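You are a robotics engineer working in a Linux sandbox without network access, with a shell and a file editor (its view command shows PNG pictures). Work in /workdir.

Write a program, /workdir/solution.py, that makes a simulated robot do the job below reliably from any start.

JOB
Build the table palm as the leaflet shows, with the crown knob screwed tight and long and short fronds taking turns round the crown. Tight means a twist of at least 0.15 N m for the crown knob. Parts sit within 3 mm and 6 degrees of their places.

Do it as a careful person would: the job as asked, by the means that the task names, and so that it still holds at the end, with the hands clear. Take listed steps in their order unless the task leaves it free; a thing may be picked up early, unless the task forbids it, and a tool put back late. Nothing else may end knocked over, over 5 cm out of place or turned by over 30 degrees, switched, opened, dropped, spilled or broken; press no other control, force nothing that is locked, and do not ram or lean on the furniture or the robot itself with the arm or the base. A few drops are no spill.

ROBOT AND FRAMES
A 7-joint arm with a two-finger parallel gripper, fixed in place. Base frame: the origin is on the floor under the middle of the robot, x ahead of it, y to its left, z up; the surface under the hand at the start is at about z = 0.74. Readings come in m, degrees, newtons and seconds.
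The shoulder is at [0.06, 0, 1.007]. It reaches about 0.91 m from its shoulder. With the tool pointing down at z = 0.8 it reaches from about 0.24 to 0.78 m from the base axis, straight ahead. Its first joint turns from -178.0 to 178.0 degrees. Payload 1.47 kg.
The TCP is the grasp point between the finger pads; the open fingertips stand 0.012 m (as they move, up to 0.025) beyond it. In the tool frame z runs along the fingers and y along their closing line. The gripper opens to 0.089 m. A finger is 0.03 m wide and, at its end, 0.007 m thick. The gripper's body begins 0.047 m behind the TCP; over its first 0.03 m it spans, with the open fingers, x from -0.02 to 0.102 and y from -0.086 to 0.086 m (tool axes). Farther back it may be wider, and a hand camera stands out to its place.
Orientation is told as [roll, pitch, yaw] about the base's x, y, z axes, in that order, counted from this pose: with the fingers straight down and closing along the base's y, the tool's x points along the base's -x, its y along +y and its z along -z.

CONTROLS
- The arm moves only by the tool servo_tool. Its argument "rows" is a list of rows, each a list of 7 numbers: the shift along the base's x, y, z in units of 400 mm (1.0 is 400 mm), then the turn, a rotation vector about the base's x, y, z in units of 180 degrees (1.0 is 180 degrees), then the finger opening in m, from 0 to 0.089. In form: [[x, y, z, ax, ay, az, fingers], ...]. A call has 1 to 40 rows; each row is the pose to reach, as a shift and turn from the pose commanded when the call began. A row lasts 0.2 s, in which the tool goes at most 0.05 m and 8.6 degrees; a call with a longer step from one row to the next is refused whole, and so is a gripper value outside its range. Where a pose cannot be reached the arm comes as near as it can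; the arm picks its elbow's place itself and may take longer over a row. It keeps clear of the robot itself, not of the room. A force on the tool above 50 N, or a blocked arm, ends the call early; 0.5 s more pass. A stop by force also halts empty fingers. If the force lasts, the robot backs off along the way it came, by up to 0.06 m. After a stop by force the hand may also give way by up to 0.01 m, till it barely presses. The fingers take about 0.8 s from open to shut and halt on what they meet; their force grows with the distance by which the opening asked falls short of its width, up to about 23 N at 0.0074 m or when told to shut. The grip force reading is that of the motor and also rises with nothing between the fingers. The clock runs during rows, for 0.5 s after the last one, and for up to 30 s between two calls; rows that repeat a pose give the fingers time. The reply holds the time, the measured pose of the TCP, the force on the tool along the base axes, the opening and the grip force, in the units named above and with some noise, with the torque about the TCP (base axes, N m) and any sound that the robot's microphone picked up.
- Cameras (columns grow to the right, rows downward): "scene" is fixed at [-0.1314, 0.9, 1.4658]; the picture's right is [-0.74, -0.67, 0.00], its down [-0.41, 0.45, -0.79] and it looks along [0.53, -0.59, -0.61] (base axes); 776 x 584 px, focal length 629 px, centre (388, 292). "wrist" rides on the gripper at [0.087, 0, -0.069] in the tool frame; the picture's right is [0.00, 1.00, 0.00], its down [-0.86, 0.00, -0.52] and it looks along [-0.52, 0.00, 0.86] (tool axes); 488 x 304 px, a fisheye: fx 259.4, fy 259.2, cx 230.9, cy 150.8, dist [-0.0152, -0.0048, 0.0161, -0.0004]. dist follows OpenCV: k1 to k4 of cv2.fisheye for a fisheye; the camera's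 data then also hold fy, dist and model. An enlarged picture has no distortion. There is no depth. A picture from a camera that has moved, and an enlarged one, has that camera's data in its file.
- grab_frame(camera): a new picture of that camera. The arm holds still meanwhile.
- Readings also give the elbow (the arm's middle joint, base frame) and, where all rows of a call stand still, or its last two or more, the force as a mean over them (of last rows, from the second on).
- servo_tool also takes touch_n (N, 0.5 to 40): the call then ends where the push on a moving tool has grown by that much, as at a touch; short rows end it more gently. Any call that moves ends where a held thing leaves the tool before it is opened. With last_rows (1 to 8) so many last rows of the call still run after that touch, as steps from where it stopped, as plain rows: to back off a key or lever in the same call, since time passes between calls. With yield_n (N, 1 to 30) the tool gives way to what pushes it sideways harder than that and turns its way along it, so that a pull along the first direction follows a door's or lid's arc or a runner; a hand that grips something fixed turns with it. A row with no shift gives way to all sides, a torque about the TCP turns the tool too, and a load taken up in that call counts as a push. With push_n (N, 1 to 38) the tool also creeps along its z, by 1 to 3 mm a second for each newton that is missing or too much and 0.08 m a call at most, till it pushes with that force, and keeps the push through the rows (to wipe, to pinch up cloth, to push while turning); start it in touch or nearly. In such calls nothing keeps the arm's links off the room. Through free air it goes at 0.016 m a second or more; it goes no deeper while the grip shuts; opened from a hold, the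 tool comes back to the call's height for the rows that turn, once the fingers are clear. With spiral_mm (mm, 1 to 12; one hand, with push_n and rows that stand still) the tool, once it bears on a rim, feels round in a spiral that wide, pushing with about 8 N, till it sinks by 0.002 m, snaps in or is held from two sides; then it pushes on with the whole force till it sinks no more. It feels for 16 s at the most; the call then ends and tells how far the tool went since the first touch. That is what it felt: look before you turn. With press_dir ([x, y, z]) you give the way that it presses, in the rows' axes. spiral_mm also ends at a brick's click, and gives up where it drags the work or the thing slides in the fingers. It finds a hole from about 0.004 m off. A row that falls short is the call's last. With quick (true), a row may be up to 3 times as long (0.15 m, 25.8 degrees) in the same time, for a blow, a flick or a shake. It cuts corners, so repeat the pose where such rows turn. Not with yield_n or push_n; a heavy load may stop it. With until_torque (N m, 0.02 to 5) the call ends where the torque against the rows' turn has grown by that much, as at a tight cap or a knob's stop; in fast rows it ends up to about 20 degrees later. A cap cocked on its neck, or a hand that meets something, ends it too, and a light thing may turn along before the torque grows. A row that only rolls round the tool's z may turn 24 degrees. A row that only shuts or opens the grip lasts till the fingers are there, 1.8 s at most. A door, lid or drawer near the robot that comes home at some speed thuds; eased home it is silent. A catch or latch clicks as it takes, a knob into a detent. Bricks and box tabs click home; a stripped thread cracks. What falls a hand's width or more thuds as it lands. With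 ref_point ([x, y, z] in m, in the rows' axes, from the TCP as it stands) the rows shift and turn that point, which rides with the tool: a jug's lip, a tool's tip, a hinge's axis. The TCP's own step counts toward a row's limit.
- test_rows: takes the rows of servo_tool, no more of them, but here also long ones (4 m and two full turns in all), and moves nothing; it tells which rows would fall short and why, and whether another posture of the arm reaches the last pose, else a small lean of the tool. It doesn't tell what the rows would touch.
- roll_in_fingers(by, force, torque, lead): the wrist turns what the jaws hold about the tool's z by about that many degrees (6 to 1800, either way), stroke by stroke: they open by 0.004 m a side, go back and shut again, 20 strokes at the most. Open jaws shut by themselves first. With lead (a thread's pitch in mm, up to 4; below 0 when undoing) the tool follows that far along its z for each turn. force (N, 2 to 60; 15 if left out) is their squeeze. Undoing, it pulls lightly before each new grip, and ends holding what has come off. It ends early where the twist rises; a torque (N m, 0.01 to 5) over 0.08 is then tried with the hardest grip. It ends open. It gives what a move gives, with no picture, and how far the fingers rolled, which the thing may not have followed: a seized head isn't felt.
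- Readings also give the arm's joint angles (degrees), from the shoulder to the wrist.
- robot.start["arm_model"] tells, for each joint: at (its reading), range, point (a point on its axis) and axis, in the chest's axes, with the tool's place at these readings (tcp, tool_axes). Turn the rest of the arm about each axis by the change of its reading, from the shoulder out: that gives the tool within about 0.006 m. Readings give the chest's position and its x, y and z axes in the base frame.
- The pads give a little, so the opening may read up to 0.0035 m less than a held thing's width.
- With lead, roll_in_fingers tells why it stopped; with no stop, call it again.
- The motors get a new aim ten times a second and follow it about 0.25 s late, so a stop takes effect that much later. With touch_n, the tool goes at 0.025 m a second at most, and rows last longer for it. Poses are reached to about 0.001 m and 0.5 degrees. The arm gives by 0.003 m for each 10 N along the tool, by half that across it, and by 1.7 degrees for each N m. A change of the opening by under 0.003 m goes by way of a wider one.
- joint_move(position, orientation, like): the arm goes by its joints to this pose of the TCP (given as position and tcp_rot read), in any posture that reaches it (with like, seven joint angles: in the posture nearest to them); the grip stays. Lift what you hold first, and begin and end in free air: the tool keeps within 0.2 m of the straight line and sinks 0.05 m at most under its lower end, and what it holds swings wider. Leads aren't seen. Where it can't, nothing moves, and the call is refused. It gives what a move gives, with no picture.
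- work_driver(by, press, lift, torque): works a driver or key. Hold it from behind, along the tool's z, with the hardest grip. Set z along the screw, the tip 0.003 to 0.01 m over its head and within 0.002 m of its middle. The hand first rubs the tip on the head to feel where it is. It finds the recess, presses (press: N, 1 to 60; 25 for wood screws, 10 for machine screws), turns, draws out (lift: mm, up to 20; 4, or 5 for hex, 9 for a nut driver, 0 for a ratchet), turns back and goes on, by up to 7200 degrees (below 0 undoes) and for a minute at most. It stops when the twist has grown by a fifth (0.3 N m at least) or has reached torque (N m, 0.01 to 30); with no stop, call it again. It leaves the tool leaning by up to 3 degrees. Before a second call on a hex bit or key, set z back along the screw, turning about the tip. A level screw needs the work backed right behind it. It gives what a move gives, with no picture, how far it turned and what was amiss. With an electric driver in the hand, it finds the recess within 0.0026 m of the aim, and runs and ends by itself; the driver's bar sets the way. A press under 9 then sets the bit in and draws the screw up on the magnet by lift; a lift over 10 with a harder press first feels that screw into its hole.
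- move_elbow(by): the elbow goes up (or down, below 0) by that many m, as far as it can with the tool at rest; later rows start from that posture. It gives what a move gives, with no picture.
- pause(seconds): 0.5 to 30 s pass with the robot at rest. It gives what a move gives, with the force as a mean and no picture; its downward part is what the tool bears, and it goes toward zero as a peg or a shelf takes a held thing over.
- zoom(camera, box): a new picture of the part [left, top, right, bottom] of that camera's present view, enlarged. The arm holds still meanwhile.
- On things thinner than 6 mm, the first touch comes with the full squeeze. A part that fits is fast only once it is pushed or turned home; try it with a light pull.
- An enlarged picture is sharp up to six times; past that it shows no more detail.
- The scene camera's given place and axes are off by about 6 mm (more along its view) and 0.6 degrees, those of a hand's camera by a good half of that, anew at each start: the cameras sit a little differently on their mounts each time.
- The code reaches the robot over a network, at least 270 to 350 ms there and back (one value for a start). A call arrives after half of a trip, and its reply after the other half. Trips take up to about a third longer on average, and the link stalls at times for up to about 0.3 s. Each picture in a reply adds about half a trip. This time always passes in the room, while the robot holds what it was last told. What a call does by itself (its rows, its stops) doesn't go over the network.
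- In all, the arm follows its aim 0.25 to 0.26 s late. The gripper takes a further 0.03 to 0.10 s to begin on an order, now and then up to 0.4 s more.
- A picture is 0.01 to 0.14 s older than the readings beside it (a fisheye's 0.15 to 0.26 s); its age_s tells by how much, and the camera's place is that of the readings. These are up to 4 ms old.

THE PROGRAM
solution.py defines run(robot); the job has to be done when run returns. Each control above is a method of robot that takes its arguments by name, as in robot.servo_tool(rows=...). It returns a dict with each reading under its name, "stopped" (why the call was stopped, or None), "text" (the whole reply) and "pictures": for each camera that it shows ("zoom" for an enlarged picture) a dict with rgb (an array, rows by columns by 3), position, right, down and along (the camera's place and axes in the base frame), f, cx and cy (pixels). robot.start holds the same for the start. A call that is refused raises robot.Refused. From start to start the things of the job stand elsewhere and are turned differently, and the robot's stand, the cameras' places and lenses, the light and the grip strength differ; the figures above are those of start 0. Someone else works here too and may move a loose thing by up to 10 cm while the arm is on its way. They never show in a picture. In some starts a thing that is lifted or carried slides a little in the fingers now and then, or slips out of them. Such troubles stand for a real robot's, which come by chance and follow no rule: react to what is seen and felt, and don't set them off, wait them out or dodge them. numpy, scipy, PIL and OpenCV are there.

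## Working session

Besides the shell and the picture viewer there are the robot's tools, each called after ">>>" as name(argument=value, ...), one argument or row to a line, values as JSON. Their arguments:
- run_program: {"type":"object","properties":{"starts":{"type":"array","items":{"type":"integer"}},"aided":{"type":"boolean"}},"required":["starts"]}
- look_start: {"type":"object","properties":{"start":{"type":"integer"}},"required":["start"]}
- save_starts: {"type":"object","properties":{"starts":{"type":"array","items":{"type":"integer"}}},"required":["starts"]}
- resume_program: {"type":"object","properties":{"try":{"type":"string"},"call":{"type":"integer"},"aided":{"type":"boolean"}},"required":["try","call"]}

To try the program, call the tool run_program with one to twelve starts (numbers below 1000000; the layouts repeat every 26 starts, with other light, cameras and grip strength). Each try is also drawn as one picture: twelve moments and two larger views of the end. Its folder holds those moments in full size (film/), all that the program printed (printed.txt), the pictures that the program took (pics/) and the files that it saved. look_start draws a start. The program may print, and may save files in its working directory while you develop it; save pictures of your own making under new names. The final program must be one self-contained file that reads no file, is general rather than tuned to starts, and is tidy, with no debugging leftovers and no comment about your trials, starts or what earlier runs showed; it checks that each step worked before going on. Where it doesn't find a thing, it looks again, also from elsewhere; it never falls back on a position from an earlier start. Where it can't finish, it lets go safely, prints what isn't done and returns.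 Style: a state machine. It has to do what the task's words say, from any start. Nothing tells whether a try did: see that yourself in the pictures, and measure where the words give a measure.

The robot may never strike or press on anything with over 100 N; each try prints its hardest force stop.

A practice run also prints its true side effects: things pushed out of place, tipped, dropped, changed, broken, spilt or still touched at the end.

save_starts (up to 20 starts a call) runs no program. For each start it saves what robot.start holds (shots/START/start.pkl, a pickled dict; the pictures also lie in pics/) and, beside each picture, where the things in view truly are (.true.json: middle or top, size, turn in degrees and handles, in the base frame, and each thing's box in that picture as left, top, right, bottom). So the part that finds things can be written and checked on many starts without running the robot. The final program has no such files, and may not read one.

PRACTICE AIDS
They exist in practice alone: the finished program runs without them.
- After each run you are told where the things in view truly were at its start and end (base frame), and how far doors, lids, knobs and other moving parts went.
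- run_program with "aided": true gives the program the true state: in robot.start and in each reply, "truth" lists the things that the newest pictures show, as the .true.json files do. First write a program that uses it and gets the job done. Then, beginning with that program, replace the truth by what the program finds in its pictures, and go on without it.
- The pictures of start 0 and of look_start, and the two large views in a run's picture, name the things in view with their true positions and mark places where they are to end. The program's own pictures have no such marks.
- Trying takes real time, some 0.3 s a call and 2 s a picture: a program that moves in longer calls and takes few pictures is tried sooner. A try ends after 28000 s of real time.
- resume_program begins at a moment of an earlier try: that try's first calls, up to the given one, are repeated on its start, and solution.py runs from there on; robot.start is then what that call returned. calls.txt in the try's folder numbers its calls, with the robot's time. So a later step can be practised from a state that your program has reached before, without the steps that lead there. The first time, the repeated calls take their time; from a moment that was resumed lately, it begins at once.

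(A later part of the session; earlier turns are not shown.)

```bash
cd /workdir && cat src/i_job.py
```

```text
# ---------------------------------------------------------------- the job

class Job:
    """The state machine. Each state is a method that returns the next one, or None at the end."""
    STEPS = TRUNK + [KNOB] + [LONG] * 4 + [SHORT] * 4
    TIGHT = 0.25
    PATIENCE = 12

    def __init__(self, robot):
        self.arm = Arm(robot)
        self.site = Site(TABLE_HEIGHT, self.arm.joints_model.shoulder, find_facing(robot.start["pictures"]["scene"]))
        self.calibrated, self.must_look = False, True
        self.views, self.failed_holds, self.passed_over, self.empty_places = [], [], [], []
        self.part = self.plan = self.haul = self.deliver = self.in_hand = self.refuges = self.doubted = None
        self.surveys = self.hauls = self.setbacks = 0

    def run(self):
        state = self.survey
        while state is not None:
            try:
                state = state()
            except (Trouble, ValueError, LookupError, cv2.error) as trouble:
                print(f"{state.__name__}: {trouble}")
                self.setbacks += 1
                self.must_look |= isinstance(trouble, Lost)
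                if state in (self.give_up, self.finish):
                    return
                state = self.recover

    # ---- getting to know the table

    def survey(self):
        """Takes pictures of the whole table, from other places each time."""
        arm, site = self.arm, self.site
        base = site.shoulder * [1, 1, 0] + site.table * Z
        offset = (0, 9, -9)[self.surveys % 3] * (1 if self.setbacks < 4 else 2.5)
        stops = [(75, 0.36, 0.42), (44, 0.36, 0.42), (11, 0.36, 0.42), (-22, 0.36, 0.455), (-55, 0.36, 0.455)]
        stops += [(bearing, 0.66, 0.58) for bearing in (-45, -23, -1, 21, 43, 65)]
        if site.bearing(arm.tool[:3, 3]) < 0:
            stops = stops[4::-1] + stops[:4:-1]
        self.surveys += 1
        self.views, obstacles = [], site.obstacles()
        arm.grip(WIDE_OPEN)
        for bearing, seen, eye in stops:
            azimuth, out = site.facing + bearing + offset, eye + 0.027 * bool(offset)
            target = base + seen * heading(azimuth)
            tools = (arm.eye_pose(target, base + out * heading(side) + 0.47 * Z, side, 24)
                     for side in azimuth - np.sign(bearing) * np.array([0, 10, 20]))
            if any(arm.clearance(obstacles, tool) > 0.025 and arm.travel(tool, obstacles, 0.03) for tool in tools):
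                self.views.append(arm.shoot(target, 0.27))
        self.update_views()
        pot = find_pot(self.views, site.area(), site.table + POT_HEIGHT)
        if pot is None:
            raise Lost("the pot is not in sight")
        if not self.calibrated:
            site.pot = pot
            return self.calibrate
        site.move_pot(pot)
        pot = fit_pot(self.views, pot, 0.002, site.covers()[1:])
        if pot is not None:
            site.move_pot(pot)
        return self.map_table

    def update_views(self):
        for view in self.views:
            view.update()

    def calibrate(self):
        """Looks at the gravel from all round, to learn how the camera sits and how high the table is."""
        arm, site = self.arm, self.site
        centre = site.pot[:3, 3]
        balance(arm.camera, self.views, centre)
        self.update_views()
        site.leaflet = find_leaflet(self.views, site.area(1.15), site.table)
        outward, obstacles, views = azimuth_of(centre - site.shoulder), site.obstacles(), []
        for side, around, slant, distance, bearing in (
                (0, 0, 14, 0.34, 17), (0, 80, 35, 0.34, 17), (90, 90, 28, 0.34, 28), (90, 180, 25, 0.5, 17),
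                (0, 180, 18, 0.42, 22), (-90, 180, 25, 0.5, 17), (-90, -90, 28, 0.34, 28), (0, -80, 35, 0.34, 17)):
            tools = (arm.eye_pose(centre, centre + far * heading(outward + around, 90 - share * slant), outward + side, bearing)
                     for share, far in ((1, distance), (0.6, distance), (0.6, 0.36), (0.2, 0.38)))
            if any(arm.clearance(obstacles, tool) > 0.01 and arm.travel(tool, obstacles) for tool in tools):
                views.append(arm.shoot(centre, 0.09))
        for view in views:
            view.update()
        gravel = calibrate(arm.camera, views, centre)
        if gravel is None:
            raise Lost("the pictures of the gravel do not agree")
        site.pot[2, 3], site.table = gravel, gravel - POT_HEIGHT
        balance(arm.camera, views, centre)
        for view in views:
            view.update()
        pot = find_pot(views, centre + box(0.3, 0.3, 0, 0), gravel)
        pot = None if pot is None else fit_pot(views, pot)
        if pot is None:
            raise Lost("the pot's rim is not in sight")
        site.pot, self.calibrated = pot, True
        self.update_views()
        return self.map_table

    def map_table(self):
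        """Finds the boards and the loose parts in the survey's pictures."""
        site, views = self.site, self.views
        site.loose, site.boards = [], []
        leaflet, (rack, board) = find_leaflet(views, site.area(1.15), site.table), find_boards(views, site.area(), site.table)
        site.leaflet = site.leaflet if leaflet is None else leaflet
        if rack is not None:
            site.set_rack(rack)
        site.boards = [(T, size) for T, size in ((site.rack, RACK_BOARD), (board, PARTS_BOARD)) if T is not None]
        gravel = site.pot[:3, 3]
        grounds = [(site.area(0.95), site.table, False), (gravel + box(0.18, 0.18, 0, 0), gravel[2], True)]
        for area, ground, in_pot in grounds * any(self.missing(kind) for kind in ROUNDS):
            site.loose += find_rounds(views, site, Field(area, 0.002), ground, site.covers()[in_pot:] + site.holder_bodies())
        for area, ground, in_pot in grounds:
            site.loose += find_fronds(views, site, Field(area, 0.004), ground, site.covers()[in_pot:])
        if rack is not None:
            site.set_rack(site.rack)
        if self.doubted is not None and self.missing(self.doubted.kind) <= sum(
                part.kind is self.doubted.kind and part.is_sure for part in site.loose):
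            site.built.remove(self.doubted)
        self.doubted = None
        site.loose = [part for part in site.loose if part.is_sure or self.missing(part.kind) > sum(
            other.kind is part.kind and self.trust(other) > self.trust(part) for other in site.loose)]
        self.passed_over, self.must_look = [], False
        return self.measure_crown if site.has_knob() else self.choose

    def missing(self, kind):
        """How many parts of this kind are not known to be built in."""
        return self.STEPS.count(kind) - sum(part.kind is kind and part is not self.doubted for part in self.site.built)

    def is_due(self, part):
        return part.kind is self.STEPS[len(self.site.built)]

    def trust(self, part):
        """Less for a part at a place where a close look has shown none before."""
        return part.quality - sum(np.linalg.norm(part.middle - place) < 0.03 for place in self.empty_places)

    def measure_crown(self):
        """Finds how the crown stands and is turned, once the knob holds it."""
        arm, site = self.arm, self.site
        crown, obstacles, views = site.crown(), site.obstacles(), []
        for _ in range(3):
            views.append(arm.look(apply(crown.pose, CROWN.height * Z), 0.05, obstacles, 0.24, 14, views))
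        site.move_crown(guess_crown(views, self.views, site))
        T = fit_crown(views, site)
        if T is None:
            raise Lost("the crown's slots are not in sight")
        site.move_crown(T)
        return self.look_ahead

    def look_ahead(self):
        """Marks the fronds that the growing palm would leave the hand no room to pick up, or to set upright."""
        site = self.site
        for part in site.loose:
            distance = site.from_palm(part.middle)
            part.cornered = isinstance(part.kind, Frond) and distance < 0.15 and (
                (distance < 0.07 and part.tilt > 45) or not Planner(self.arm, site.grown(part), part).can_pick())
        return self.choose

    # ---- picking a part up

    def choose(self):
        """Takes the next step of the leaflet and a part for it: one that would get cornered, else the handiest."""
        site = self.site
        if len(site.built) == len(self.STEPS):
            return self.finish
        kind = self.STEPS[len(site.built)]
        parts = [part for part in site.loose if self.passed_over.count(part) < 2]
        parts = [part for part in parts if part.cornered] or [part for part in parts if part.kind is kind] or [
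            part for part in parts if {part.kind, kind} <= set(ROUNDS) and part.kind.tints is kind.tints and not part.inspected]
        if not parts:
            raise Lost(f"no {kind.name} is in sight and in reach")
        if site.reach_to(site.pot[:3, 3]) > Site.EASY_REACH and kind not in (FOOT, SECTION, KNOB) and self.hauls < 4:
            self.haul = plan_haul(self.arm, site)
            if self.haul is not None:
                return self.haul_pot
        self.part = min(parts, key=lambda part: np.linalg.norm(part.middle - self.arm.tool[:3, 3]) - 3 * part.pose[2, 2]
                        - (site.holder_of(part) is not None) + 10 * self.passed_over.count(part) - 7 * min(self.trust(part), 0.9))
        return self.inspect

    def inspect(self):
        """Looks closely at the part and plans what to do with it."""
        arm, site, part = self.arm, self.site, self.part
        obstacles, self.views = site.obstacles(), []
        for _ in range(2):
            self.views.append(arm.look(part.middle, self.span(part), obstacles, 0.28, 25, self.views))
        self.empty_places.append(part.middle)
        if isinstance(part.kind, Round):
            found = identify(self.views, site, part.middle, 0.012, site.covers(part), range(15, 180, 15))
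            if found is None:
                raise Lost(f"the {part.kind.name} is not where it was")
            part.kind, part.pose, part.inspected = found.kind, found.pose, True
        self.refine(self.views)
        self.empty_places.pop()
        if not (self.is_due(part) or part.cornered):
            return self.choose
        for plan, self.deliver in self.ways(Planner(arm, site, part, self.failed_holds)):
            self.plan = plan()
            if self.plan is not None:
                return self.inspect_holder if self.deliver == self.park else self.pick
        self.passed_over.append(part)
        return self.choose

    def ways(self, planner):
        """What can be done with the part, the most direct first: how to plan it and the state that does it.

        A part that only needs more room waits till the others of its kind have had their turn.
        """
        part, arm, site = self.part, self.arm, self.site
        detours = [] if part.moved else [(planner.to_move, self.set_down)]
        if isinstance(part.kind, Round):
            way = (planner.to_screw, self.screw) if part.kind is KNOB else (planner.to_thread, self.thread)
            turning = Planner(arm, site, part, self.failed_holds, holds=turning_holds(part.kind)).to_stand, self.set_down
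            way, detours = (way, detours + [turning]) if part.tilt < 30 else (turning, [])
        else:
            twisting = Planner(arm, site, part, self.failed_holds, levelling(part))
            fetching = Planner(arm, site, part, self.failed_holds, aligning(part, site.shoulder), spare=0.032)
            detours += [(twisting.to_park, self.park), (twisting.to_move, self.set_down), (fetching.to_move, self.set_down)]
            if part.pose[2, 2] < -0.3:
                way = planner.to_turn_over, self.turn_over
            elif abs(part.pose[2, 1]) > 0.7 or not self.is_due(part):
                way = planner.to_park, self.park
            else:
                way, detours = (planner.to_plant, self.plant), [(planner.to_park, self.park)] + detours
        waits = part not in self.passed_over and not part.cornered and sum(other.kind is part.kind for other in site.loose) > 1
        return [way] if waits else [way] + detours

    def inspect_holder(self):
        """Finds the holder that the frond is to stand in, as the rack is light and may have shifted."""
        arm, site, views = self.arm, self.site, []
        holder = site.holder_of(Part(self.part.kind, self.plan.goal))
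        for _ in range(2):
            views.append(arm.look(holder[:3, 3], 0.04, site.obstacles(), 0.24, 16, views))
        found = fit_holder(views, holder, site)
        if found is None:
            raise Lost("the holder is not where it was")
        site.move_rack(found[:3, 3] - holder[:3, 3])
        self.plan.goal = shifted(self.plan.goal, found[:3, 3] - holder[:3, 3])
        return self.pick

    @staticmethod
    def span(part):
        return part.kind.reach + 0.022

    def refine(self, views):
        found = refit(views, self.part, self.site)
        if found is None:
            raise Lost(f"the {self.part.kind.name} is not where it was")
        self.part.pose = found.pose

    def pick(self):
        """Checks once more that the part is still there, and grips it: a stalk's edges gently, lest it be squeezed out."""
        arm, site, part, plan, hold = self.arm, self.site, self.part, self.plan, self.plan.hold
        grasp = plan.twist @ hold.grasp
        self.failed_holds.append(part.pose @ grasp)
        arm.opening = plan.opening
        if not arm.travel(backed(part.pose @ grasp, Planner.APPROACH), site.obstacles()):
            raise Trouble(f"there is no way to the {part.kind.name}")
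        view = arm.shoot(part.middle, self.span(part))
        if not still_there(view, part, site):
            raise Lost(f"the {part.kind.name} has been moved")
        self.refine(self.views + [view])
        tool = part.pose @ grasp
        arm.line(backed(tool, 0.04))
        if arm.line(tool, step=0.005, touch_n=4) and gap(arm.tool, tool)[0] > 0.002:
            arm.line(backed(tool, Planner.APPROACH))
            raise Trouble(f"the fingers met something before the {part.kind.name}")
        arm.settle(tool)
        self.in_hand = inverse(arm.tool) @ part.pose @ plan.twist
        self.in_hand[1, 3] = inverse(hold.grasp)[1, 3]
        arm.grip(0.0)
        if not -0.004 < arm.width - hold.width < 0.007 or arm.width < 0.004:
            arm.grip(plan.opening)
            arm.line(backed(tool, Planner.APPROACH))
            raise Lost(f"the fingers have no proper hold of the {part.kind.name}")
        site.loose.remove(part)
        part.cornered = False
        arm.load, self.refuges = apply(self.in_hand, part.kind.cloud), self.refuges_from(part.pose)
        if hold.width == Frond.BREADTH and abs(arm.width - hold.width) < 0.0008:
            arm.ease_grip(0.003)
        return self.lift

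    def lift(self):
        """Lifts the part. A frond in a holder is set straight first, and put back if the rack comes along."""
        arm, part = self.arm, self.part
        stands = isinstance(part.kind, Frond) and (part.tilt < 9 or self.site.holder_of(part) is not None)
< truncated lines 288-348 >
...pose of the tool till it bears on something."""
        arm = self.arm
        for _ in range(6):
            height = arm.tool[2, 3]
            if not arm.line(tool, step=0.004, touch_n=touch) or height - arm.tool[2, 3] < 0.001:
                break

    def lower_onto(self, goal, depth, entered, touch, play):
        """Lowers the load from the goal by the depth, trying where the opening most likely is. Returns how far it went.

        It has entered where it goes deeper than was to be expected of a miss, or than it did elsewhere.
        play tells how far off it may be and still enter; a push from the side tells which way it is off.
        """
        arm, start, tries = self.arm, self.tool_for(goal), []
        offsets = 0.0003 * grid(range(-25, 26), range(-25, 26), [0]).reshape(51, 51, 3)
        along_pads = offsets @ unit(np.cross(start[:3, 1], Z))
        belief = (1 + ((offsets ** 2).sum(2) - 0.6 * along_pads ** 2) / 0.0017 ** 2) ** -2.5

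        def probe(offset):
            height = max(0.012, 0.004 - min(tries, default=[0])[0]) * Z
            if tries:
                arm.line(shifted(arm.aim, (start[2, 3] - arm.aim[2, 3]) * Z + height), step=0.008)
            arm.line(shifted(start, offset + height))
            arm.settle(shifted(start, offset + height))
            self.press_down(shifted(start, offset - depth * Z), touch)
            return start[2, 3] - arm.tool[2, 3]

        for count in range(18):
            offset = offsets.reshape(-1, 3)[cv2.GaussianBlur(belief, (0, 0), play / 0.0006).argmax()]
            tries.append((probe(offset), count, offset))
            *misses, deepest = sorted(tries)
            if deepest[0] > np.clip(np.median([miss[0] for miss in misses] or [0]) + entered + 0.002, -0.005, entered):
                return deepest[0] if deepest[1] == count else probe(deepest[2])
            if count > 1 and deepest[0] < -0.011:
                break
            arm.command("pause", seconds=0.8)
            beside, push = offsets - (arm.tool[:3, 3] - start[:3, 3]) * [1, 1, 0], arm.force * [1, 1, 0]
            belief *= 1 - 0.95 * np.exp(-(np.linalg.norm(beside, axis=2) / play) ** 4)
            if np.linalg.norm(push) > 0.8:
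                belief *= 1 + 5 * np.exp(-(np.linalg.norm(beside - 1.2 * play * unit(push), axis=2) / play) ** 2)
        arm.line(shifted(arm.aim, 0.03 * Z))
        raise Lost(f"the {self.part.kind.name} does not go in")

    def let_go(self, spare, away):
        """Opens the fingers and draws the hand away. The part keeps the pose in which it was held."""
        arm = self.arm
        self.part.pose, arm.load = arm.tool @ self.in_hand, None
        arm.grip(arm.width + spare)
        arm.line(shifted(arm.aim, 0.02 * unit(away)), step=0.01)
        arm.line(shifted(arm.aim, away - 0.02 * unit(away)))

    def build_in(self, T):
        """Counts the part as built in. Till it is seen there, it counts only if it is not found on the table."""
        self.part.pose, self.doubted = T, self.part
        self.site.built.append(self.part)

    def confirm(self, seen):
        if not seen:
            raise Lost(f"the {self.part.kind.name} is not seen in its place")
        self.failed_holds, self.passed_over, self.setbacks, self.doubted = [], [], 0, None

    # ---- the steps of the leaflet

    def hold_over_rod(self):
        """Brings the part over the rod and returns the pose in which it stands upright on the rod's tip."""
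        self.carry_low()
        self.carry(shifted(self.plan.goal, Planner.OVER_ROD * Z))
        self.check_pot()
        self.check_load()
        return upright(self.arm.tool @ self.in_hand, self.site.pot[:3, 3] + Site.ROD_LENGTH * Z)

    def thread(self):
        """Leads a part of the trunk down the rod, as far as the hand has room."""
        arm, site = self.arm, self.site
        goal, obstacles = self.hold_over_rod(), site.obstacles()
        depth = next((depth for depth in np.arange(goal[2, 3] - site.seat(), 0, -0.002)
                      if obstacles.hand(shifted(self.tool_for(goal), -depth * Z), arm.width) > 0.005), 0.03)
        self.lower_onto(goal, depth, Site.STUD_LENGTH + 0.006, touch=6, play=0.002)
        self.let_go(0.014, (depth + 0.045) * Z)
        self.build_in(upright(self.part.pose, [*site.pot[:2, 3], site.seat()]))
        return self.check_trunk

    def check_trunk(self):
        """Sees that the part has come to rest on the one before."""
        arm, site, part = self.arm, self.site, self.part
        views, seen = [], False
        while not seen and len(views) < 3:
            views.append(arm.look(part.middle, 0.11, site.obstacles(), 0.28, 16, views))
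            pot = fit_pot(views[-1:], site.pot, covers=site.covers()[1:])
            if pot is not None:
                site.move_pot(pot)
                seen = on_trunk(views[-1], part)
        self.confirm(seen)
        return self.choose

    def screw(self):
        """Sets the knob on the stud."""
        if self.lower_onto(self.hold_over_rod(), 0.014, 0.002, touch=3, play=0.0009) > 0.012:
            self.arm.line(shifted(self.arm.aim, 0.04 * Z))
            raise Lost("the knob has met no stud")
        self.part.pose, self.arm.load = self.arm.tool @ self.in_hand, None
        return self.tighten

    def tighten(self):
        arm, site = self.arm, self.site
        for _ in range(6):
            if "twist" in (arm.command("roll_in_fingers", by=900, force=20, torque=self.TIGHT, lead=1)["stopped"] or ""):
                break
        else:
            raise Trouble("the knob does not come tight")
        arm.opening = arm.width
        arm.grip(KNOB.width + 0.02)
        arm.line(shifted(arm.aim, 0.045 * Z))
        self.build_in(pose(None, [*site.pot[:2, 3], site.seat()]))
        return self.check_knob

    def check_knob(self):
        """Sees that the knob has gone down onto the crown."""
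        arm, site, knob = self.arm, self.site, self.part
        views = [arm.look(knob.middle, 0.04, site.obstacles(), 0.24, 50)]
        T, overlap, _ = fit_outline(views, KNOB, knob.pose, SHIFT, (0.002, 0.001, 0.0005), brassiness, (), np.array([3, 3, 0.02]))
        self.confirm(overlap > 0.7 and abs(T[2, 3] - knob.pose[2, 3]) < 0.0042)
        return self.measure_crown

    def push_home(self, goal, force):
        """Sets the tab of the frond in the hand into a slot. Where it binds, it may turn in the fingers."""
        arm = self.arm
        if self.site.obstacles().hand(self.tool_for(goal), arm.width + RELEASE) < -0.002:
            raise Trouble("the frond sits so in the fingers that they have no room")
        if self.lower_onto(shifted(goal, Frond.TAB * Z), Frond.TAB + 0.007, 0.005, touch=3, play=0.0012) > Frond.TAB + 0.005:
            arm.line(shifted(arm.aim, 0.04 * Z))
            raise Lost("the tab has met no slot")
        beyond = shifted(arm.aim, (self.tool_for(goal)[2, 3] - arm.aim[2, 3] - 0.006) * Z)
        self.press_down(beyond, force)
        if arm.tool[2, 3] - self.tool_for(goal)[2, 3] > 0.003:
            arm.ease_grip()
            self.press_down(beyond, force / 2)
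        if arm.tool[2, 3] - self.tool_for(goal)[2, 3] > 0.008:
            arm.grip(0.0)
            arm.line(shifted(arm.aim, 0.04 * Z), step=0.008)
            raise Lost("the tab sticks at the mouth of the slot")
        self.let_go(RELEASE, -Planner.APPROACH * arm.aim[:3, 2])

    def plant(self):
        """Pushes a frond into its slot in the crown, after a look from beside it that the palm is still there."""
        arm, site, goal = self.arm, self.site, self.plan.goal
        points = apply(self.tool_for(goal), arm.outline())
        above = (site.canopy(points) - points[:, 2]).max() + 0.005
        aside = goal[:3, 1] * np.sign(goal[:3, 1] @ (site.shoulder - goal[:3, 3]))
        inward = unit((site.shoulder - goal[:3, 3]) * [1, 1, 0])
        self.carry(*(shifted(goal, shift + height * Z) for height in (above, 0.075)
                     for shift in (0.08 * aside, 0.05 * (aside + inward), 0.03 * aside, -0.06 * aside)))
        if not palm_still_there(arm.shoot(site.crown().middle, 0.09), site, self.load_bodies()):
            raise Lost("the palm is not where it was")
        self.carry(*(shifted(goal, height * Z) for height in (above, 0.075, 0.05)))
        self.check_load()
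        self.push_home(goal, 10)
        self.build_in(goal @ Frond.SAG)
        return self.check_frond

    def check_frond(self):
        """Sees that the frond stands home in its slot, and takes it again if it stands there otherwise."""
        arm, site, frond = self.arm, self.site, self.part
        obstacles, views = site.obstacles(), []
        for _ in range(2):
            views.append(arm.look(apply(frond.pose, 0.03 * X), 0.1, obstacles, 0.26, 25, views))
        T = fit_crown(views, site)
        if T is not None:
            site.move_crown(T)
        found = max(fit_frond(views, frond, site, site.covers(frond), (0.003, 0.0015, 0.0007)),
                    fit_frond(views, frond, site, site.covers(frond), (0.0015, 0.0007), stiffness=0.5), key=lambda fit: fit.quality)
        distance, angle = gap(found.pose, frond.pose)
        if found.quality > 0.6 and (distance > 0.0023 or angle > 3.5):
            site.built.remove(frond)
            site.loose.append(found)
            self.doubted = None
            raise Trouble(f"the {frond.kind.name} is not home in its slot")
        self.confirm(found.quality > 0.6)
        return self.choose

    # ---- bringing a part to where it can be used

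    def haul_pot(self):
        """Lifts the pot just off the table by its rod and sets it a little nearer, so that the hand reaches all round the crown."""
        arm, site, (hold, shift) = self.arm, self.site, self.haul
        self.hauls += 1
        arm.opening = hold.width + 0.02
        if not arm.travel(backed(shifted(hold.grasp, site.pot[:3, 3]), Planner.APPROACH), site.obstacles()):
            raise Trouble("there is no way to the pot's rod")
        self.check_pot()
        tool, rise = shifted(hold.grasp, site.pot[:3, 3]), 0.014 * Z
        if not arm.line(tool, step=0.005, touch_n=4):
            arm.grip(0.0)
            arm.line(shifted(tool, rise), step=0.002)
            weight = arm.weight()
            if 2 < weight < 15:
                arm.line(shifted(arm.aim, shift), step=0.003)
            arm.line(shifted(arm.aim, -1.4 * rise), step=0.001, touch_n=float(np.clip(weight, 3, 40)))
            arm.grip(hold.width + 0.02)
        arm.line(backed(arm.aim, Planner.APPROACH))
        return self.survey

    def leave_loose(self):
        """Counts the part among the loose ones again. Too many such detours end the job."""
        self.site.loose.append(self.part)
        self.setbacks += 1
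        if self.setbacks > self.PATIENCE:
            return self.give_up
        return self.survey if self.must_look else self.inspect

    def park(self):
        """Stands a frond in an empty holder."""
        self.carry(shifted(self.plan.goal, 0.05 * Z))
        self.arm.grip(0.0)
        self.check_load()
        self.push_home(self.plan.goal, 5)
        self.part.pose = self.plan.goal
        return self.leave_loose

    def set_down(self):
        arm, tool = self.arm, self.tool_for(self.plan.goal)
        self.carry(shifted(self.plan.goal, 0.04 * Z))
        arm.line(shifted(tool, 0.012 * Z))
        self.press_down(shifted(tool, -(Planner.DROP + 0.004) * Z), touch=2)
        self.let_go(0.012, -Planner.APPROACH * arm.aim[:3, 2])
        self.part.moved = True
        return self.leave_loose

    def turn_over(self):
        """Stands a frond on the tip of its blade and lets it swing in a light grip till it lies on its belly."""
        arm, kind, hold, goal = self.arm, self.part.kind, self.plan.hold, self.plan.goal
        self.carry(*(shifted(goal, height * Z) for height in (0.04, 0.06, 0.025)))
        arm.line(shifted(goal @ hold.grasp, 0.014 * Z))
        arm.ease_grip()
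        self.press_down(shifted(goal @ hold.grasp, -0.003 * Z), touch=2)
        shares, higher = np.linspace(0, 1, 25), (arm.tool[2, 3] - (goal @ hold.grasp)[2, 3]) * Z
        path = laying_down(kind, hold, goal, shares, press=0.002)
        arm.follow([shifted(tool, (1 - share) * higher) for tool, share in zip(path, shares)])
        self.let_go(0.012, Planner.APPROACH * Z)
        self.part.pose = on_tip(kind, apply(goal, kind.tip) * [1, 1, 0] + apply(goal, kind.blade_cloud)[:, 2].min() * Z,
                                azimuth_of(goal[:3, 1]) - 90, kind.belly_pitch)
        return self.leave_loose

    # ---- when something has gone wrong, and the end

    def recover(self):
        """Puts down what the hand holds, then goes on from the survey or the next part."""
        self.must_look |= self.doubted is not None
        if self.arm.load is not None:
            self.plan.goal, state = next(self.refuges, (None, self.give_up))
            return state
        if self.setbacks > self.PATIENCE:
            return self.give_up
        return self.survey if self.must_look else self.choose

    def refuges_from(self, origin):
        """Where to leave the part in the hand, with the state that does it: where it came from, or else at a free place."""
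        arm, site, part = self.arm, self.site, self.part
        stood = site.holder_of(Part(part.kind, origin)) is not None
        lay = not stood and origin[2, 3] < site.table + 0.1
        if stood:
            yield upright(origin, apply(origin, -Frond.TAB / 2 * Z) + Frond.TAB / 2 * Z), self.park
        if lay and Planner(arm, site, part).may_lie(origin):
            yield origin, self.set_down
        for _ in range(2):
            part.pose = arm.tool @ self.in_hand
            plan = Planner(arm, site, part).to_move([(0, self.plan.opening, self.plan.hold.as_held(self.in_hand))])
            if plan is not None:
                yield plan.goal, self.set_down
            if lay:
                yield origin, self.set_down

    def finish(self):
        """Takes the hand well clear of the palm."""
        arm, site = self.arm, self.site
        palm, obstacles = site.bearing(site.pot[:3, 3]), site.obstacles()
        for bearing, height in itertools.product(sorted((palm - 45, palm + 45), key=abs), (0.38, 0.2)):
            out = heading(site.facing + bearing)
            if arm.travel(pose(frame(-Z, out), site.shoulder * [1, 1, 0] + 0.38 * out + (site.table + height) * Z), obstacles):
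                break
        return None

    def give_up(self):
        left = self.STEPS[len(self.site.built):]
        print("Not done:", ", ".join(kind.name for kind in left))
        if self.arm.load is not None:
            self.press_down(shifted(self.arm.aim, (self.site.table - self.arm.aim[2, 3]) * Z), touch=3)
            self.let_go(0.012, 0.06 * Z)
        return None if self.site.pot is None else self.finish


def run(robot):
    Job(robot).run()
```

>>> run_program(
  starts=[50,44,66,74,49,165,73,51,38,46],
)

```text
start 50: the program ran to its end; ended at 2060 s after 1123 calls; force stops 0; side effects: none; picture: runs/029_start50/film.png
truly, at the start (base frame, m): weighted palm pot middle [0.587, -0.399, 0.851], turned 40.0 degrees; trunk foot middle [0.694, -0.046, 0.761], turned -106.0 degrees; trunk section middle [0.807, 0.108, 0.753], turned 37.0 degrees; trunk section middle [0.744, -0.199, 0.753], turned 104.0 degrees; trunk section middle [0.645, 0.014, 0.761], turned 121.0 degrees; trunk section middle [0.53, -0.248, 0.753], turned -117.0 degrees; coconut ring middle [0.892, 0.035, 0.748], turned -100.0 degrees; slotted crown middle [0.46, -0.164, 0.751], turned 117.0 degrees; long frond middle [0.352, -0.213, 0.757], turned -145.0 degrees; short frond middle [0.369, -0.493, 0.794], turned -45.0 degrees; long frond middle [0.233, -0.448, 0.775], turned -45.0 degrees; short frond middle [0.27, -0.394, 0.794], turned -45.0 degrees; long frond middle [0.141, -0.582, 0.757], turned -32.0 degrees; short frond middle [0.406, -0.302, 0.75], turned 53.0 degrees; long frond middle [0.187, -0.494, 0.775], turned -45.0 degrees; short frond middle [0.323, -0.539, 0.794], turned -45.0 degrees
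truly, at the end (base frame, m): weighted palm pot middle [0.553, -0.376, 0.851], turned 41.0 degrees; trunk foot middle [0.553, -0.377, 0.791], turned -115.0 degrees; trunk section middle [0.552, -0.376, 0.898], turned 37.0 degrees; trunk section middle [0.553, -0.376, 0.844], turned 115.0 degrees; trunk section middle [0.552, -0.377, 0.871], turned 92.0 degrees; trunk section middle [0.553, -0.377, 0.817], turned -110.0 degrees; coconut ring middle [0.553, -0.377, 0.92], turned -71.0 degrees; slotted crown middle [0.553, -0.376, 0.939], turned 119.0 degrees; long frond middle [0.575, -0.297, 0.96], turned 74.0 degrees; short frond middle [0.587, -0.437, 0.979], turned -61.0 degrees; long frond middle [0.632, -0.399, 0.96], turned -16.0 degrees; short frond middle [0.519, -0.316, 0.979], turned 119.0 degrees; long frond middle [0.474, -0.354, 0.96], turned 164.0 degrees; short frond middle [0.613, -0.342, 0.979], turned 29.0 degrees; long frond middle [0.531, -0.456, 0.96], turned -106.0 degrees; short frond middle [0.492, -0.41, 0.979], turned -151.0 degrees

start 44: the program ran to its end; ended at 1906 s after 1029 calls; force stops 0; side effects: none; picture: runs/029_start44/film.png
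truly, at the start (base frame, m): weighted palm pot middle [0.711, 0.136, 0.851], turned -122.0 degrees; trunk foot middle [0.366, 0.468, 0.753], turned -111.0 degrees; trunk section middle [0.584, 0.504, 0.761], turned -24.0 degrees; trunk section middle [0.453, 0.639, 0.753], turned 141.0 degrees; trunk section middle [0.659, 0.374, 0.753], turned -173.0 degrees; trunk section middle [0.383, 0.235, 0.753], turned -46.0 degrees; coconut ring middle [0.651, 0.3, 0.748], turned 168.0 degrees; slotted crown middle [0.534, 0.579, 0.755], turned -108.0 degrees; long frond middle [0.443, 0.084, 0.757], turned 12.0 degrees; short frond middle [0.609, -0.087, 0.794], turned 0.0 degrees; long frond middle [0.482, -0.152, 0.775], turned 0.0 degrees; short frond middle [0.469, -0.087, 0.794], turned 0.0 degrees; long frond middle [0.666, -0.267, 0.757], turned 7.0 degrees; short frond middle [0.609, -0.022, 0.794], turned 0.0 degrees; long frond middle [0.482, -0.217, 0.775], turned 0.0 degrees; short frond middle [0.431, -0.295, 0.75], turned 3.0 degrees
truly, at the end (base frame, m): weighted palm pot middle [0.666, 0.127, 0.851], turned -121.0 degrees; trunk foot middle [0.666, 0.127, 0.791], turned -96.0 degrees; trunk section middle [0.666, 0.127, 0.871], turned -28.0 degrees; trunk section middle [0.666, 0.127, 0.898], turned 98.0 degrees; trunk section middle [0.666, 0.127, 0.817], turned -178.0 degrees; trunk section middle [0.666, 0.127, 0.844], turned -37.0 degrees; coconut ring middle [0.666, 0.126, 0.92], turned 157.0 degrees; slotted crown middle [0.666, 0.127, 0.939], turned -161.0 degrees; long frond middle [0.693, 0.049, 0.96], turned -71.0 degrees; short frond middle [0.695, 0.19, 0.979], turned 64.0 degrees; long frond middle [0.743, 0.154, 0.96], turned 19.0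 degrees; short frond middle [0.635, 0.064, 0.979], turned -116.0 degrees; long frond middle [0.588, 0.1, 0.96], turned -161.0 degrees; short frond middle [0.728, 0.096, 0.979], turned -26.0 degrees; long frond middle [0.638, 0.204, 0.96], turned 109.0 degrees; short frond middle [0.603, 0.157, 0.979], turned 154.0 degrees

start 66: the program ran to its end; ended at 1431 s after 769 calls; force stops 0; side effects: none; picture: runs/029_start66/film.png
truly, at the start (base frame, m): weighted palm pot middle [0.417, 0.346, 0.851], turned -45.0 degrees; trunk foot middle [0.299, 0.597, 0.753], turned -28.0 degrees; trunk section middle [-0.001, 0.533, 0.756], turned -146.0 degrees; trunk section middle [0.127, 0.732, 0.753], turned 158.0 degrees; trunk section middle [0.27, 0.528, 0.761], turned 50.0 degrees; trunk section middle [0.584, 0.42, 0.753], turned -135.0 degrees; coconut ring middle [0.213, 0.302, 0.748], turned -107.0 degrees; slotted crown middle [0.183, 0.538, 0.759], turned 51.0 degrees; long frond middle [0.497, 0.134, 0.775], turned 44.0 degrees; short frond middle [0.634, 0.176, 0.794], turned 44.0 degrees; long frond middle [0.588, 0.04, 0.775], turned 44.0 degrees; short frond middle [0.534, 0.078, 0.794], turned 44.0 degrees; long frond middle [0.778, 0.042, 0.761], turned 166.0 degrees; short frond middle [0.4, 0.199, 0.75], turned -128.0 degrees; long frond middle [0.671, -0.054, 0.761], turned 103.0 degrees; short frond middle [0.68, 0.129, 0.794], turned 44.0 degrees
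truly, at the end (base frame, m): weighted palm pot middle [0.417, 0.346, 0.851], turned -46.0 degrees; trunk foot middle [0.417, 0.346, 0.791], turned -83.0 degrees; trunk section middle [0.416, 0.345, 0.898], turned 54.0 degrees; trunk section middle [0.417, 0.345, 0.871], turned 105.0 degrees; trunk section middle [0.417, 0.345, 0.817], turned -28.0 degrees; trunk section middle [0.417, 0.346, 0.844], turned -153.0 degrees; coconut ring middle [0.416, 0.345, 0.92], turned -137.0 degrees; slotted crown middle [0.416, 0.346, 0.939], turned 4.0 degrees; long frond middle [0.47, 0.408, 0.96], turned 49.0 degrees; short frond middle [0.347, 0.341, 0.979], turned -176.0 degrees; long frond middle [0.479, 0.292, 0.96], turned -41.0 degrees; short frond middle [0.422, 0.276, 0.979], turned -86.0 degrees; long frond middle [0.363, 0.284, 0.96], turned -131.0 degrees; short frond middle [0.486, 0.351, 0.979], turned 4.0 degrees; long frond middle [0.354, 0.399, 0.96], turned 139.0 degrees; short frond middle [0.411, 0.415, 0.979], turned 94.0 degrees

start 74: the program ran to its end; ended at 1865 s after 1001 calls; force stops 0; side effects: none; picture: runs/029_start74/film.png
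truly, at the start (base frame, m): weighted palm pot middle [0.49, 0.15, 0.851], turned -90.0 degrees; trunk foot middle [0.381, 0.415, 0.761], turned -101.0 degrees; trunk section middle [0.281, 0.257, 0.753], turned 49.0 degrees; trunk section middle [0.443, 0.536, 0.761], turned 121.0 degrees; trunk section middle [0.347, 0.196, 0.753], turned -141.0 degrees; trunk section middle [0.414, 0.335, 0.761], turned -77.0 degrees; coconut ring middle [0.27, 0.394, 0.748], turned 162.0 degrees; slotted crown middle [0.594, 0.46, 0.751], turned 175.0 degrees; long frond middle [0.382, -0.022, 0.775], turned 0.0 degrees; short frond middle [0.509, -0.087, 0.794], turned 0.0 degrees; long frond middle [0.382, -0.152, 0.775], turned 0.0 degrees; short frond middle [0.327, 0.092, 0.749], turned 78.0 degrees; long frond middle [0.595, -0.316, 0.757], turned -25.0 degrees; short frond middle [0.665, 0.091, 0.75], turned 162.0 degrees; long frond middle [0.382, -0.217, 0.775], turned 0.0 degrees; short frond middle [0.358, -0.362, 0.749], turned -161.0 degrees
truly, at the end (base frame, m): weighted palm pot middle [0.49, 0.15, 0.851], turned -89.0 degrees; trunk foot middle [0.491, 0.151, 0.791], turned -104.0 degrees; trunk section middle [0.49, 0.15, 0.871], turned 28.0 degrees; trunk section middle [0.49, 0.15, 0.898], turned 92.0 degrees; trunk section middle [0.49, 0.15, 0.817], turned -145.0 degrees; trunk section middle [0.491, 0.15, 0.844], turned -91.0 degrees; coconut ring middle [0.49, 0.15, 0.92], turned 133.0 degrees; slotted crown middle [0.491, 0.15, 0.939], turned 160.0 degrees; long frond middle [0.526, 0.075, 0.96], turned -65.0 degrees; short frond middle [0.556, 0.126, 0.979], turned -20.0 degrees; long frond middle [0.565, 0.184, 0.96], turned 25.0 degrees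; short frond middle [0.425, 0.173, 0.979], turned 160.0 degrees; long frond middle [0.416, 0.115, 0.96], turned -155.0 degrees; short frond middle [0.71, -0.093, 0.75], turned -54.0 degrees; long frond middle [0.456, 0.224, 0.96], turned 115.0 degrees; short frond middle [0.467, 0.084, 0.979], turned -110.0 degrees

start 49: the program ran to its end; ended at 1478 s after 782 calls; force stops 0; side effects: none; picture: runs/029_start49/film.png
truly, at the start (base frame, m): weighted palm pot middle [0.388, 0.429, 0.851], turned -36.0 degrees; trunk foot middle [0.119, 0.431, 0.753], turned -27.0 degrees; trunk section middle [0.275, 0.704, 0.753], turned 98.0 degrees; trunk section middle [0.447, 0.609, 0.753], turned 102.0 degrees; trunk section middle [0.236, 0.388, 0.753], turned -105.0 degrees; trunk section middle [0.242, 0.486, 0.761], turned 120.0 degrees; coconut ring middle [0.081, 0.685, 0.756], turned -68.0 degrees; slotted crown middle [-0.012, 0.602, 0.756], turned -162.0 degrees; long frond middle [0.416, 0.263, 0.775], turned 45.0 degrees; short frond middle [0.627, 0.081, 0.768], turned 152.0 degrees; long frond middle [0.508, 0.172, 0.775], turned 45.0 degrees; short frond middle [0.453, 0.209, 0.794], turned 45.0 degrees; long frond middle [0.653, 0.226, 0.775], turned 45.0 degrees; short frond middle [0.255, 0.295, 0.75], turned 33.0 degrees; long frond middle [0.79, 0.173, 0.757], turned -4.0 degrees; short frond middle [0.598, 0.263, 0.794], turned 45.0 degrees
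truly, at the end (base frame, m): weighted palm pot middle [0.388, 0.429, 0.851], turned -37.0 degrees; trunk foot middle [0.387, 0.429, 0.791], turned -50.0 degrees; trunk section middle [0.388, 0.428, 0.898], turned -38.0 degrees; trunk section middle [0.387, 0.429, 0.871], turned 162.0 degrees; trunk section middle [0.388, 0.429, 0.817], turned -162.0 degrees; trunk section middle [0.388, 0.428, 0.844], turned 122.0 degrees; coconut ring middle [0.387, 0.429, 0.92], turned -23.0 degrees; slotted crown middle [0.387, 0.429, 0.939], turned 166.0 degrees; long frond middle [0.458, 0.471, 0.96], turned 31.0 degrees; short frond middle [0.455, 0.412, 0.979], turned -14.0 degrees; long frond middle [0.345, 0.5, 0.96], turned 121.0 degrees; short frond middle [0.32, 0.447, 0.979], turned 166.0 degrees; long frond middle [0.429, 0.358, 0.96], turned -59.0 degrees; short frond middle [0.371, 0.361, 0.979], turned -104.0 degrees; long frond middle [0.317, 0.387, 0.96], turned -149.0 degrees; short frond middle [0.404, 0.497, 0.979], turned 76.0 degrees

start 165: the program ran to its end; ended at 1836 s after 1032 calls; force stops 0; side effects: none; picture: runs/029_start165/film.png
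truly, at the start (base frame, m): weighted palm pot middle [0.665, 0.182, 0.851], turned -38.0 degrees; trunk foot middle [0.523, 0.378, 0.761], turned -170.0 degrees; trunk section middle [0.634, 0.574, 0.753], turned -106.0 degrees; trunk section middle [0.645, 0.426, 0.753], turned -39.0 degrees; trunk section middle [0.474, 0.145, 0.753], turned 125.0 degrees; trunk section middle [0.453, 0.532, 0.761], turned -165.0 degrees; coconut ring middle [0.333, 0.498, 0.748], turned 72.0 degrees; slotted crown middle [0.339, 0.343, 0.751], turned -130.0 degrees; long frond middle [0.446, 0.021, 0.775], turned -4.0 degrees; short frond middle [0.335, 0.161, 0.75], turned 118.0 degrees; long frond middle [0.437, -0.109, 0.775], turned -4.0 degrees; short frond middle [0.429, -0.043, 0.794], turned -4.0 degrees; long frond middle [0.562, -0.222, 0.769], turned 151.0 degrees; short frond middle [0.573, 0.012, 0.794], turned -4.0 degrees; long frond middle [0.356, -0.272, 0.768], turned -49.0 degrees; short frond middle [0.564, -0.118, 0.794], turned -4.0 degrees
truly, at the end (base frame, m): weighted palm pot middle [0.665, 0.182, 0.851], turned -37.0 degrees; trunk foot middle [0.665, 0.183, 0.791], turned -171.0 degrees; trunk section middle [0.666, 0.182, 0.871], turned -86.0 degrees; trunk section middle [0.665, 0.182, 0.844], turned -72.0 degrees; trunk section middle [0.666, 0.182, 0.817], turned 124.0 degrees; trunk section middle [0.665, 0.183, 0.898], turned -165.0 degrees; coconut ring middle [0.665, 0.183, 0.92], turned 72.0 degrees; slotted crown middle [0.665, 0.182, 0.939], turned -129.0 degrees; long frond middle [0.746, 0.192, 0.96], turned 6.0 degrees; short frond middle [0.621, 0.128, 0.979], turned -129.0 degrees; long frond middle [0.656, 0.264, 0.96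], turned 96.0 degrees; short frond middle [0.719, 0.139, 0.979], turned -39.0 degrees; long frond middle [0.583, 0.174, 0.96], turned -174.0 degrees; short frond middle [0.708, 0.237, 0.979], turned 51.0 degrees; long frond middle [0.674, 0.101, 0.96], turned -84.0 degrees; short frond middle [0.61, 0.226, 0.979], turned 141.0 degrees

start 73: the program ran to its end; ended at 2271 s after 1284 calls; force stops 0; side effects: none; picture: runs/029_start73/film.png
truly, at the start (base frame, m): weighted palm pot middle [0.247, 0.356, 0.851], turned 135.0 degrees; trunk foot middle [0.102, 0.45, 0.761], turned 150.0 degrees; trunk section middle [0.004, 0.783, 0.753], turned 163.0 degrees; trunk section middle [0.363, 0.546, 0.753], turned -75.0 degrees; trunk section middle [0.105, 0.768, 0.753], turned -69.0 degrees; trunk section middle [-0.027, 0.508, 0.753], turned -74.0 degrees; coconut ring middle [0.152, 0.549, 0.756], turned 68.0 degrees; slotted crown middle [-0.064, 0.598, 0.757], turned 45.0 degrees; long frond middle [0.362, 0.253, 0.775], turned 45.0 degrees; short frond middle [0.498, 0.297, 0.794], turned 45.0 degrees; long frond middle [0.454, 0.161, 0.775], turned 45.0 degrees; short frond middle [0.399, 0.198, 0.794], turned 45.0 degrees; long frond middle [0.576, 0.021, 0.757], turned -130.0 degrees; short frond middle [0.453, 0.343, 0.794], turned 45.0 degrees; long frond middle [0.5, 0.115, 0.775], turned 45.0 degrees; short frond middle [0.472, 0.495, 0.749], turned 106.0 degrees
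truly, at the end (base frame, m): weighted palm pot middle [0.286, 0.441, 0.851], turned 142.0 degrees; trunk foot middle [0.287, 0.441, 0.791], turned 131.0 degrees; trunk section middle [0.287, 0.441, 0.898], turned 21.0 degrees; trunk section middle [0.286, 0.441, 0.817], turned -69.0 degrees; trunk section middle [0.286, 0.442, 0.871], turned 144.0 degrees; trunk section middle [0.287, 0.441, 0.844], turned -72.0 degrees; coconut ring middle [0.287, 0.441, 0.92], turned 60.0 degrees; slotted crown middle [0.286, 0.441, 0.939], turned 78.0 degrees; long frond middle [0.303, 0.522, 0.96], turned 78.0 degrees; short frond middle [0.248, 0.5, 0.979], turned 123.0 degrees; long frond middle [0.367, 0.424, 0.96], turned -12.0 degrees; short frond middle [0.345, 0.479, 0.979], turned 33.0 degrees; long frond middle [0.27, 0.361, 0.96], turned -102.0 degrees; short frond middle [0.324, 0.383, 0.979], turned -57.0 degrees; long frond middle [0.206, 0.458, 0.96], turned 168.0 degrees; short frond middle [0.228, 0.404, 0.979], turned -147.0 degrees

start 51: the program ran to its end; ended at 2148 s after 1136 calls; force stops 0; side effects: none; picture: runs/029_start51/film.png
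truly, at the start (base frame, m): weighted palm pot middle [0.383, 0.191, 0.851], turned 82.0 degrees; trunk foot middle [0.53, 0.449, 0.753], turned -102.0 degrees; trunk section middle [0.44, 0.422, 0.761], turned 93.0 degrees; trunk section middle [0.535, 0.316, 0.753], turned -62.0 degrees; trunk section middle [0.415, 0.5, 0.761], turned 134.0 degrees; trunk section middle [0.245, 0.118, 0.753], turned -100.0 degrees; coconut ring middle [0.331, 0.663, 0.748], turned 72.0 degrees; slotted crown middle [0.364, 0.411, 0.759], turned 49.0 degrees; long frond middle [0.327, 0.008, 0.775], turned 5.0 degrees; short frond middle [0.46, -0.045, 0.794], turned 5.0 degrees; long frond middle [0.339, -0.122, 0.775], turned 5.0 degrees; short frond middle [0.321, -0.058, 0.794], turned 5.0 degrees; long frond middle [0.515, -0.18, 0.761], turned 178.0 degrees; short frond middle [0.606, 0.147, 0.749], turned -103.0 degrees; long frond middle [0.233, -0.273, 0.768], turned 105.0 degrees; short frond middle [0.466, -0.11, 0.794], turned 5.0 degrees
truly, at the end (base frame, m): weighted palm pot middle [0.443, 0.185, 0.851], turned 82.0 degrees; trunk foot middle [0.443, 0.185, 0.791], turned -111.0 degrees; trunk section middle [0.443, 0.185, 0.898], turned 75.0 degrees; trunk section middle [0.443, 0.185, 0.844], turned -72.0 degrees; trunk section middle [0.443, 0.185, 0.817], turned 117.0 degrees; trunk section middle [0.442, 0.185, 0.871], turned 137.0 degrees; coconut ring middle [0.442, 0.185, 0.92], turned 12.0 degrees; slotted crown middle [0.442, 0.185, 0.939], turned 18.0 degrees; long frond middle [0.48, 0.258, 0.96], turned 63.0 degrees; short frond middle [0.509, 0.206, 0.979], turned 18.0 degrees; long frond middle [0.405, 0.112, 0.96], turned -117.0 degrees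; short frond middle [0.376, 0.163, 0.979], turned -162.0 degrees; long frond middle [0.369, 0.222, 0.96], turned 153.0 degrees; short frond middle [0.42, 0.251, 0.979], turned 108.0 degrees; long frond middle [0.516, 0.148, 0.96], turned -27.0 degrees; short frond middle [0.464, 0.119, 0.979], turned -72.0 degrees

start 38: the program ran to its end; ended at 1817 s after 1033 calls; force stops 0; side effects: none; picture: runs/029_start38/film.png
truly, at the start (base frame, m): weighted palm pot middle [0.504, 0.182, 0.851], turned -31.0 degrees; trunk foot middle [0.322, 0.348, 0.758], turned 88.0 degrees; trunk section middle [0.412, 0.687, 0.753], turned -3.0 degrees; trunk section middle [0.6, 0.54, 0.753], turned 21.0 degrees; trunk section middle [0.477, 0.354, 0.761], turned -133.0 degrees; trunk section middle [0.272, 0.266, 0.753], turned -178.0 degrees; coconut ring middle [0.508, 0.484, 0.756], turned 15.0 degrees; slotted crown middle [0.266, 0.486, 0.751], turned 147.0 degrees; long frond middle [0.334, 0.143, 0.757], turned 72.0 degrees; short frond middle [0.509, -0.037, 0.794], turned 0.0 degrees; long frond middle [0.382, -0.102, 0.775], turned 0.0 degrees; short frond middle [0.369, -0.037, 0.794], turned 0.0 degrees; long frond middle [0.536, -0.298, 0.757], turned 30.0 degrees; short frond middle [0.509, 0.028, 0.794], turned 0.0 degrees; long frond middle [0.382, -0.167, 0.775], turned 0.0 degrees; short frond middle [0.388, -0.272, 0.75], turned 20.0 degrees
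truly, at the end (base frame, m): weighted palm pot middle [0.504, 0.182, 0.851], turned -31.0 degrees; trunk foot middle [0.504, 0.182, 0.791], turned 22.0 degrees; trunk section middle [0.504, 0.182, 0.898], turned 161.0 degrees; trunk section middle [0.504, 0.182, 0.871], turned -150.0 degrees; trunk section middle [0.505, 0.182, 0.817], turned -110.0 degrees; trunk section middle [0.505, 0.182, 0.844], turned -178.0 degrees; coconut ring middle [0.504, 0.182, 0.92], turned -12.0 degrees; slotted crown middle [0.504, 0.182, 0.939], turned 116.0 degrees; long frond middle [0.468, 0.256, 0.96], turned 116.0 degrees; short frond middle [0.438, 0.205, 0.979], turned 161.0 degrees; long frond middle [0.578, 0.218, 0.96], turned 26.0 degrees; short frond middle [0.569, 0.159, 0.979], turned -19.0 degrees; long frond middle [0.43, 0.146, 0.96], turned -154.0 degrees; short frond middle [0.48, 0.117, 0.979], turned -109.0 degrees; long frond middle [0.539, 0.108, 0.96], turned -64.0 degrees; short frond middle [0.526, 0.248, 0.979], turned 71.0 degrees

start 46: the program ran to its end; ended at 1824 s after 1018 calls; force stops 0; side effects: none; picture: runs/029_start46/film.png
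truly, at the start (base frame, m): weighted palm pot middle [0.467, 0.172, 0.851], turned -103.0 degrees; trunk foot middle [0.242, 0.326, 0.753], turned -174.0 degrees; trunk section middle [0.475, 0.299, 0.753], turned 2.0 degrees; trunk section middle [0.336, 0.604, 0.761], turned -134.0 degrees; trunk section middle [0.353, 0.532, 0.761], turned 134.0 degrees; trunk section middle [0.324, 0.433, 0.761], turned -135.0 degrees; coconut ring middle [0.539, 0.534, 0.748], turned -93.0 degrees; slotted crown middle [0.316, 0.199, 0.751], turned 61.0 degrees; long frond middle [0.332, 0.028, 0.775], turned 0.0 degrees; short frond middle [0.459, -0.037, 0.794], turned 0.0 degrees; long frond middle [0.332, -0.102, 0.775], turned 0.0 degrees; short frond middle [0.319, -0.037, 0.794], turned 0.0 degrees; long frond middle [0.664, 0.037, 0.757], turned 87.0 degrees; short frond middle [0.459, 0.028, 0.794], turned 0.0 degrees; long frond middle [0.374, -0.276, 0.757], turned -74.0 degrees; short frond middle [0.459, -0.102, 0.794], turned 0.0 degrees
truly, at the end (base frame, m): weighted palm pot middle [0.467, 0.172, 0.851], turned -103.0 degrees; trunk foot middle [0.466, 0.172, 0.791], turned 157.0 degrees; trunk section middle [0.466, 0.172, 0.817], turned -86.0 degrees; trunk section middle [0.466, 0.172, 0.898], turned -163.0 degrees; trunk section middle [0.466, 0.172, 0.871], turned 98.0 degrees; trunk section middle [0.466, 0.172, 0.844], turned -108.0 degrees; coconut ring middle [0.467, 0.172, 0.92], turned -122.0 degrees; slotted crown middle [0.467, 0.172, 0.939], turned 46.0 degrees; long frond middle [0.524, 0.231, 0.96], turned 46.0 degrees; short frond middle [0.536, 0.174, 0.979], turned 1.0 degrees; long frond middle [0.409, 0.114, 0.96], turned -134.0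 degrees; short frond middle [0.397, 0.171, 0.979], turned -179.0 degrees; long frond middle [0.525, 0.115, 0.96], turned -44.0 degrees; short frond middle [0.467, 0.102, 0.979], turned -89.0 degrees; long frond middle [0.408, 0.229, 0.96], turned 136.0 degrees; short frond middle [0.465, 0.242, 0.979], turned 91.0 degrees
```

```bash
cd /workdir; for s in 50 44 66 74 49 165 73 51 38 46; do echo "== $s"; grep '!!\|END\|Not done' runs/029_start$s/notes.txt | cut -c1-170; done; grep -c "leant on" runs/029_*/calls.log; grep -ho "'[^']*\(thud\|crack\|click\)[^']*'" runs/029_*/calls.log | sort | uniq -c
```

```text
== 50
[384 v69] !! pick Lost the crown has been moved
[836 v133] !! pick Lost the short frond has been moved
[1123 v174] END 16 2059.4 cpu 288
== 44
[324 v64] !! pick Lost the coconut ring has been moved
[424 v84] !! thread Lost the part has slipped out of the fingers
[1029 v172] END 16 1906.3 cpu 243
== 66
[769 v137] END 16 1431.1 cpu 154
== 74
[895 v143] !! lift Trouble the short frond has rolled between the fingers
[895 v143] !! set_down Trouble there is no way to where the short frond is to go
[927 v148] !! lift Trouble the short frond has rolled between the fingers
[927 v148] !! set_down Trouble there is no way to where the short frond is to go
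[961 v153] !! lift Trouble the short frond has rolled between the fingers
[993 v158] !! lift Trouble the short frond has rolled between the fingers
[993 v158] !! set_down Trouble there is no way to where the short frond is to go
[1000 v158] Not done: short frond
[1001 v158] END 15 1865.3 cpu 169
== 49
[782 v137] END 16 1478.0 cpu 146
== 165
[495 v86] !! inspect Lost the long frond is not where it was
[1032 v154] END 16 1836.2 cpu 141
== 73
[99 v19] !! calibrate Lost the pictures of the gravel do not agree
[421 v79] !! choose Lost no crown knob is in sight and in reach
[920 v158] !! lift Trouble the short frond has rolled between the fingers
[958 v163] !! park Trouble there is no way to where the short frond is to go
[998 v168] !! lift Trouble the short frond has rolled between the fingers
[1166 v181] !! check_frond Trouble the short frond is not home in its slot
[1283 v188] !! check_frond Trouble the short frond is not home in its slot
[1283 v188] Not done: short frond
[1284 v188] END 15 2270.7 cpu 206
== 51
[151 v28] !! lift Lost the part has slipped out of the fingers
[420 v78] !! screw Lost the part has slipped out of the fingers
[1136 v176] END 16 2148.0 cpu 236
== 38
[1033 v140] END 16 1816.6 cpu 178
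== 46
[103 v22] !! pick Lost the trunk foot has been moved
[1018 v158] END 16 1824.1 cpu 222
runs/029_start165/calls.log:0
runs/029_start38/calls.log:0
runs/029_start44/calls.log:0
runs/029_start46/calls.log:0
runs/029_start49/calls.log:0
runs/029_start50/calls.log:0
runs/029_start51/calls.log:0
runs/029_start66/calls.log:0
runs/029_start73/calls.log:8
runs/029_start74/calls.log:0
     14 'heard: thud'
```

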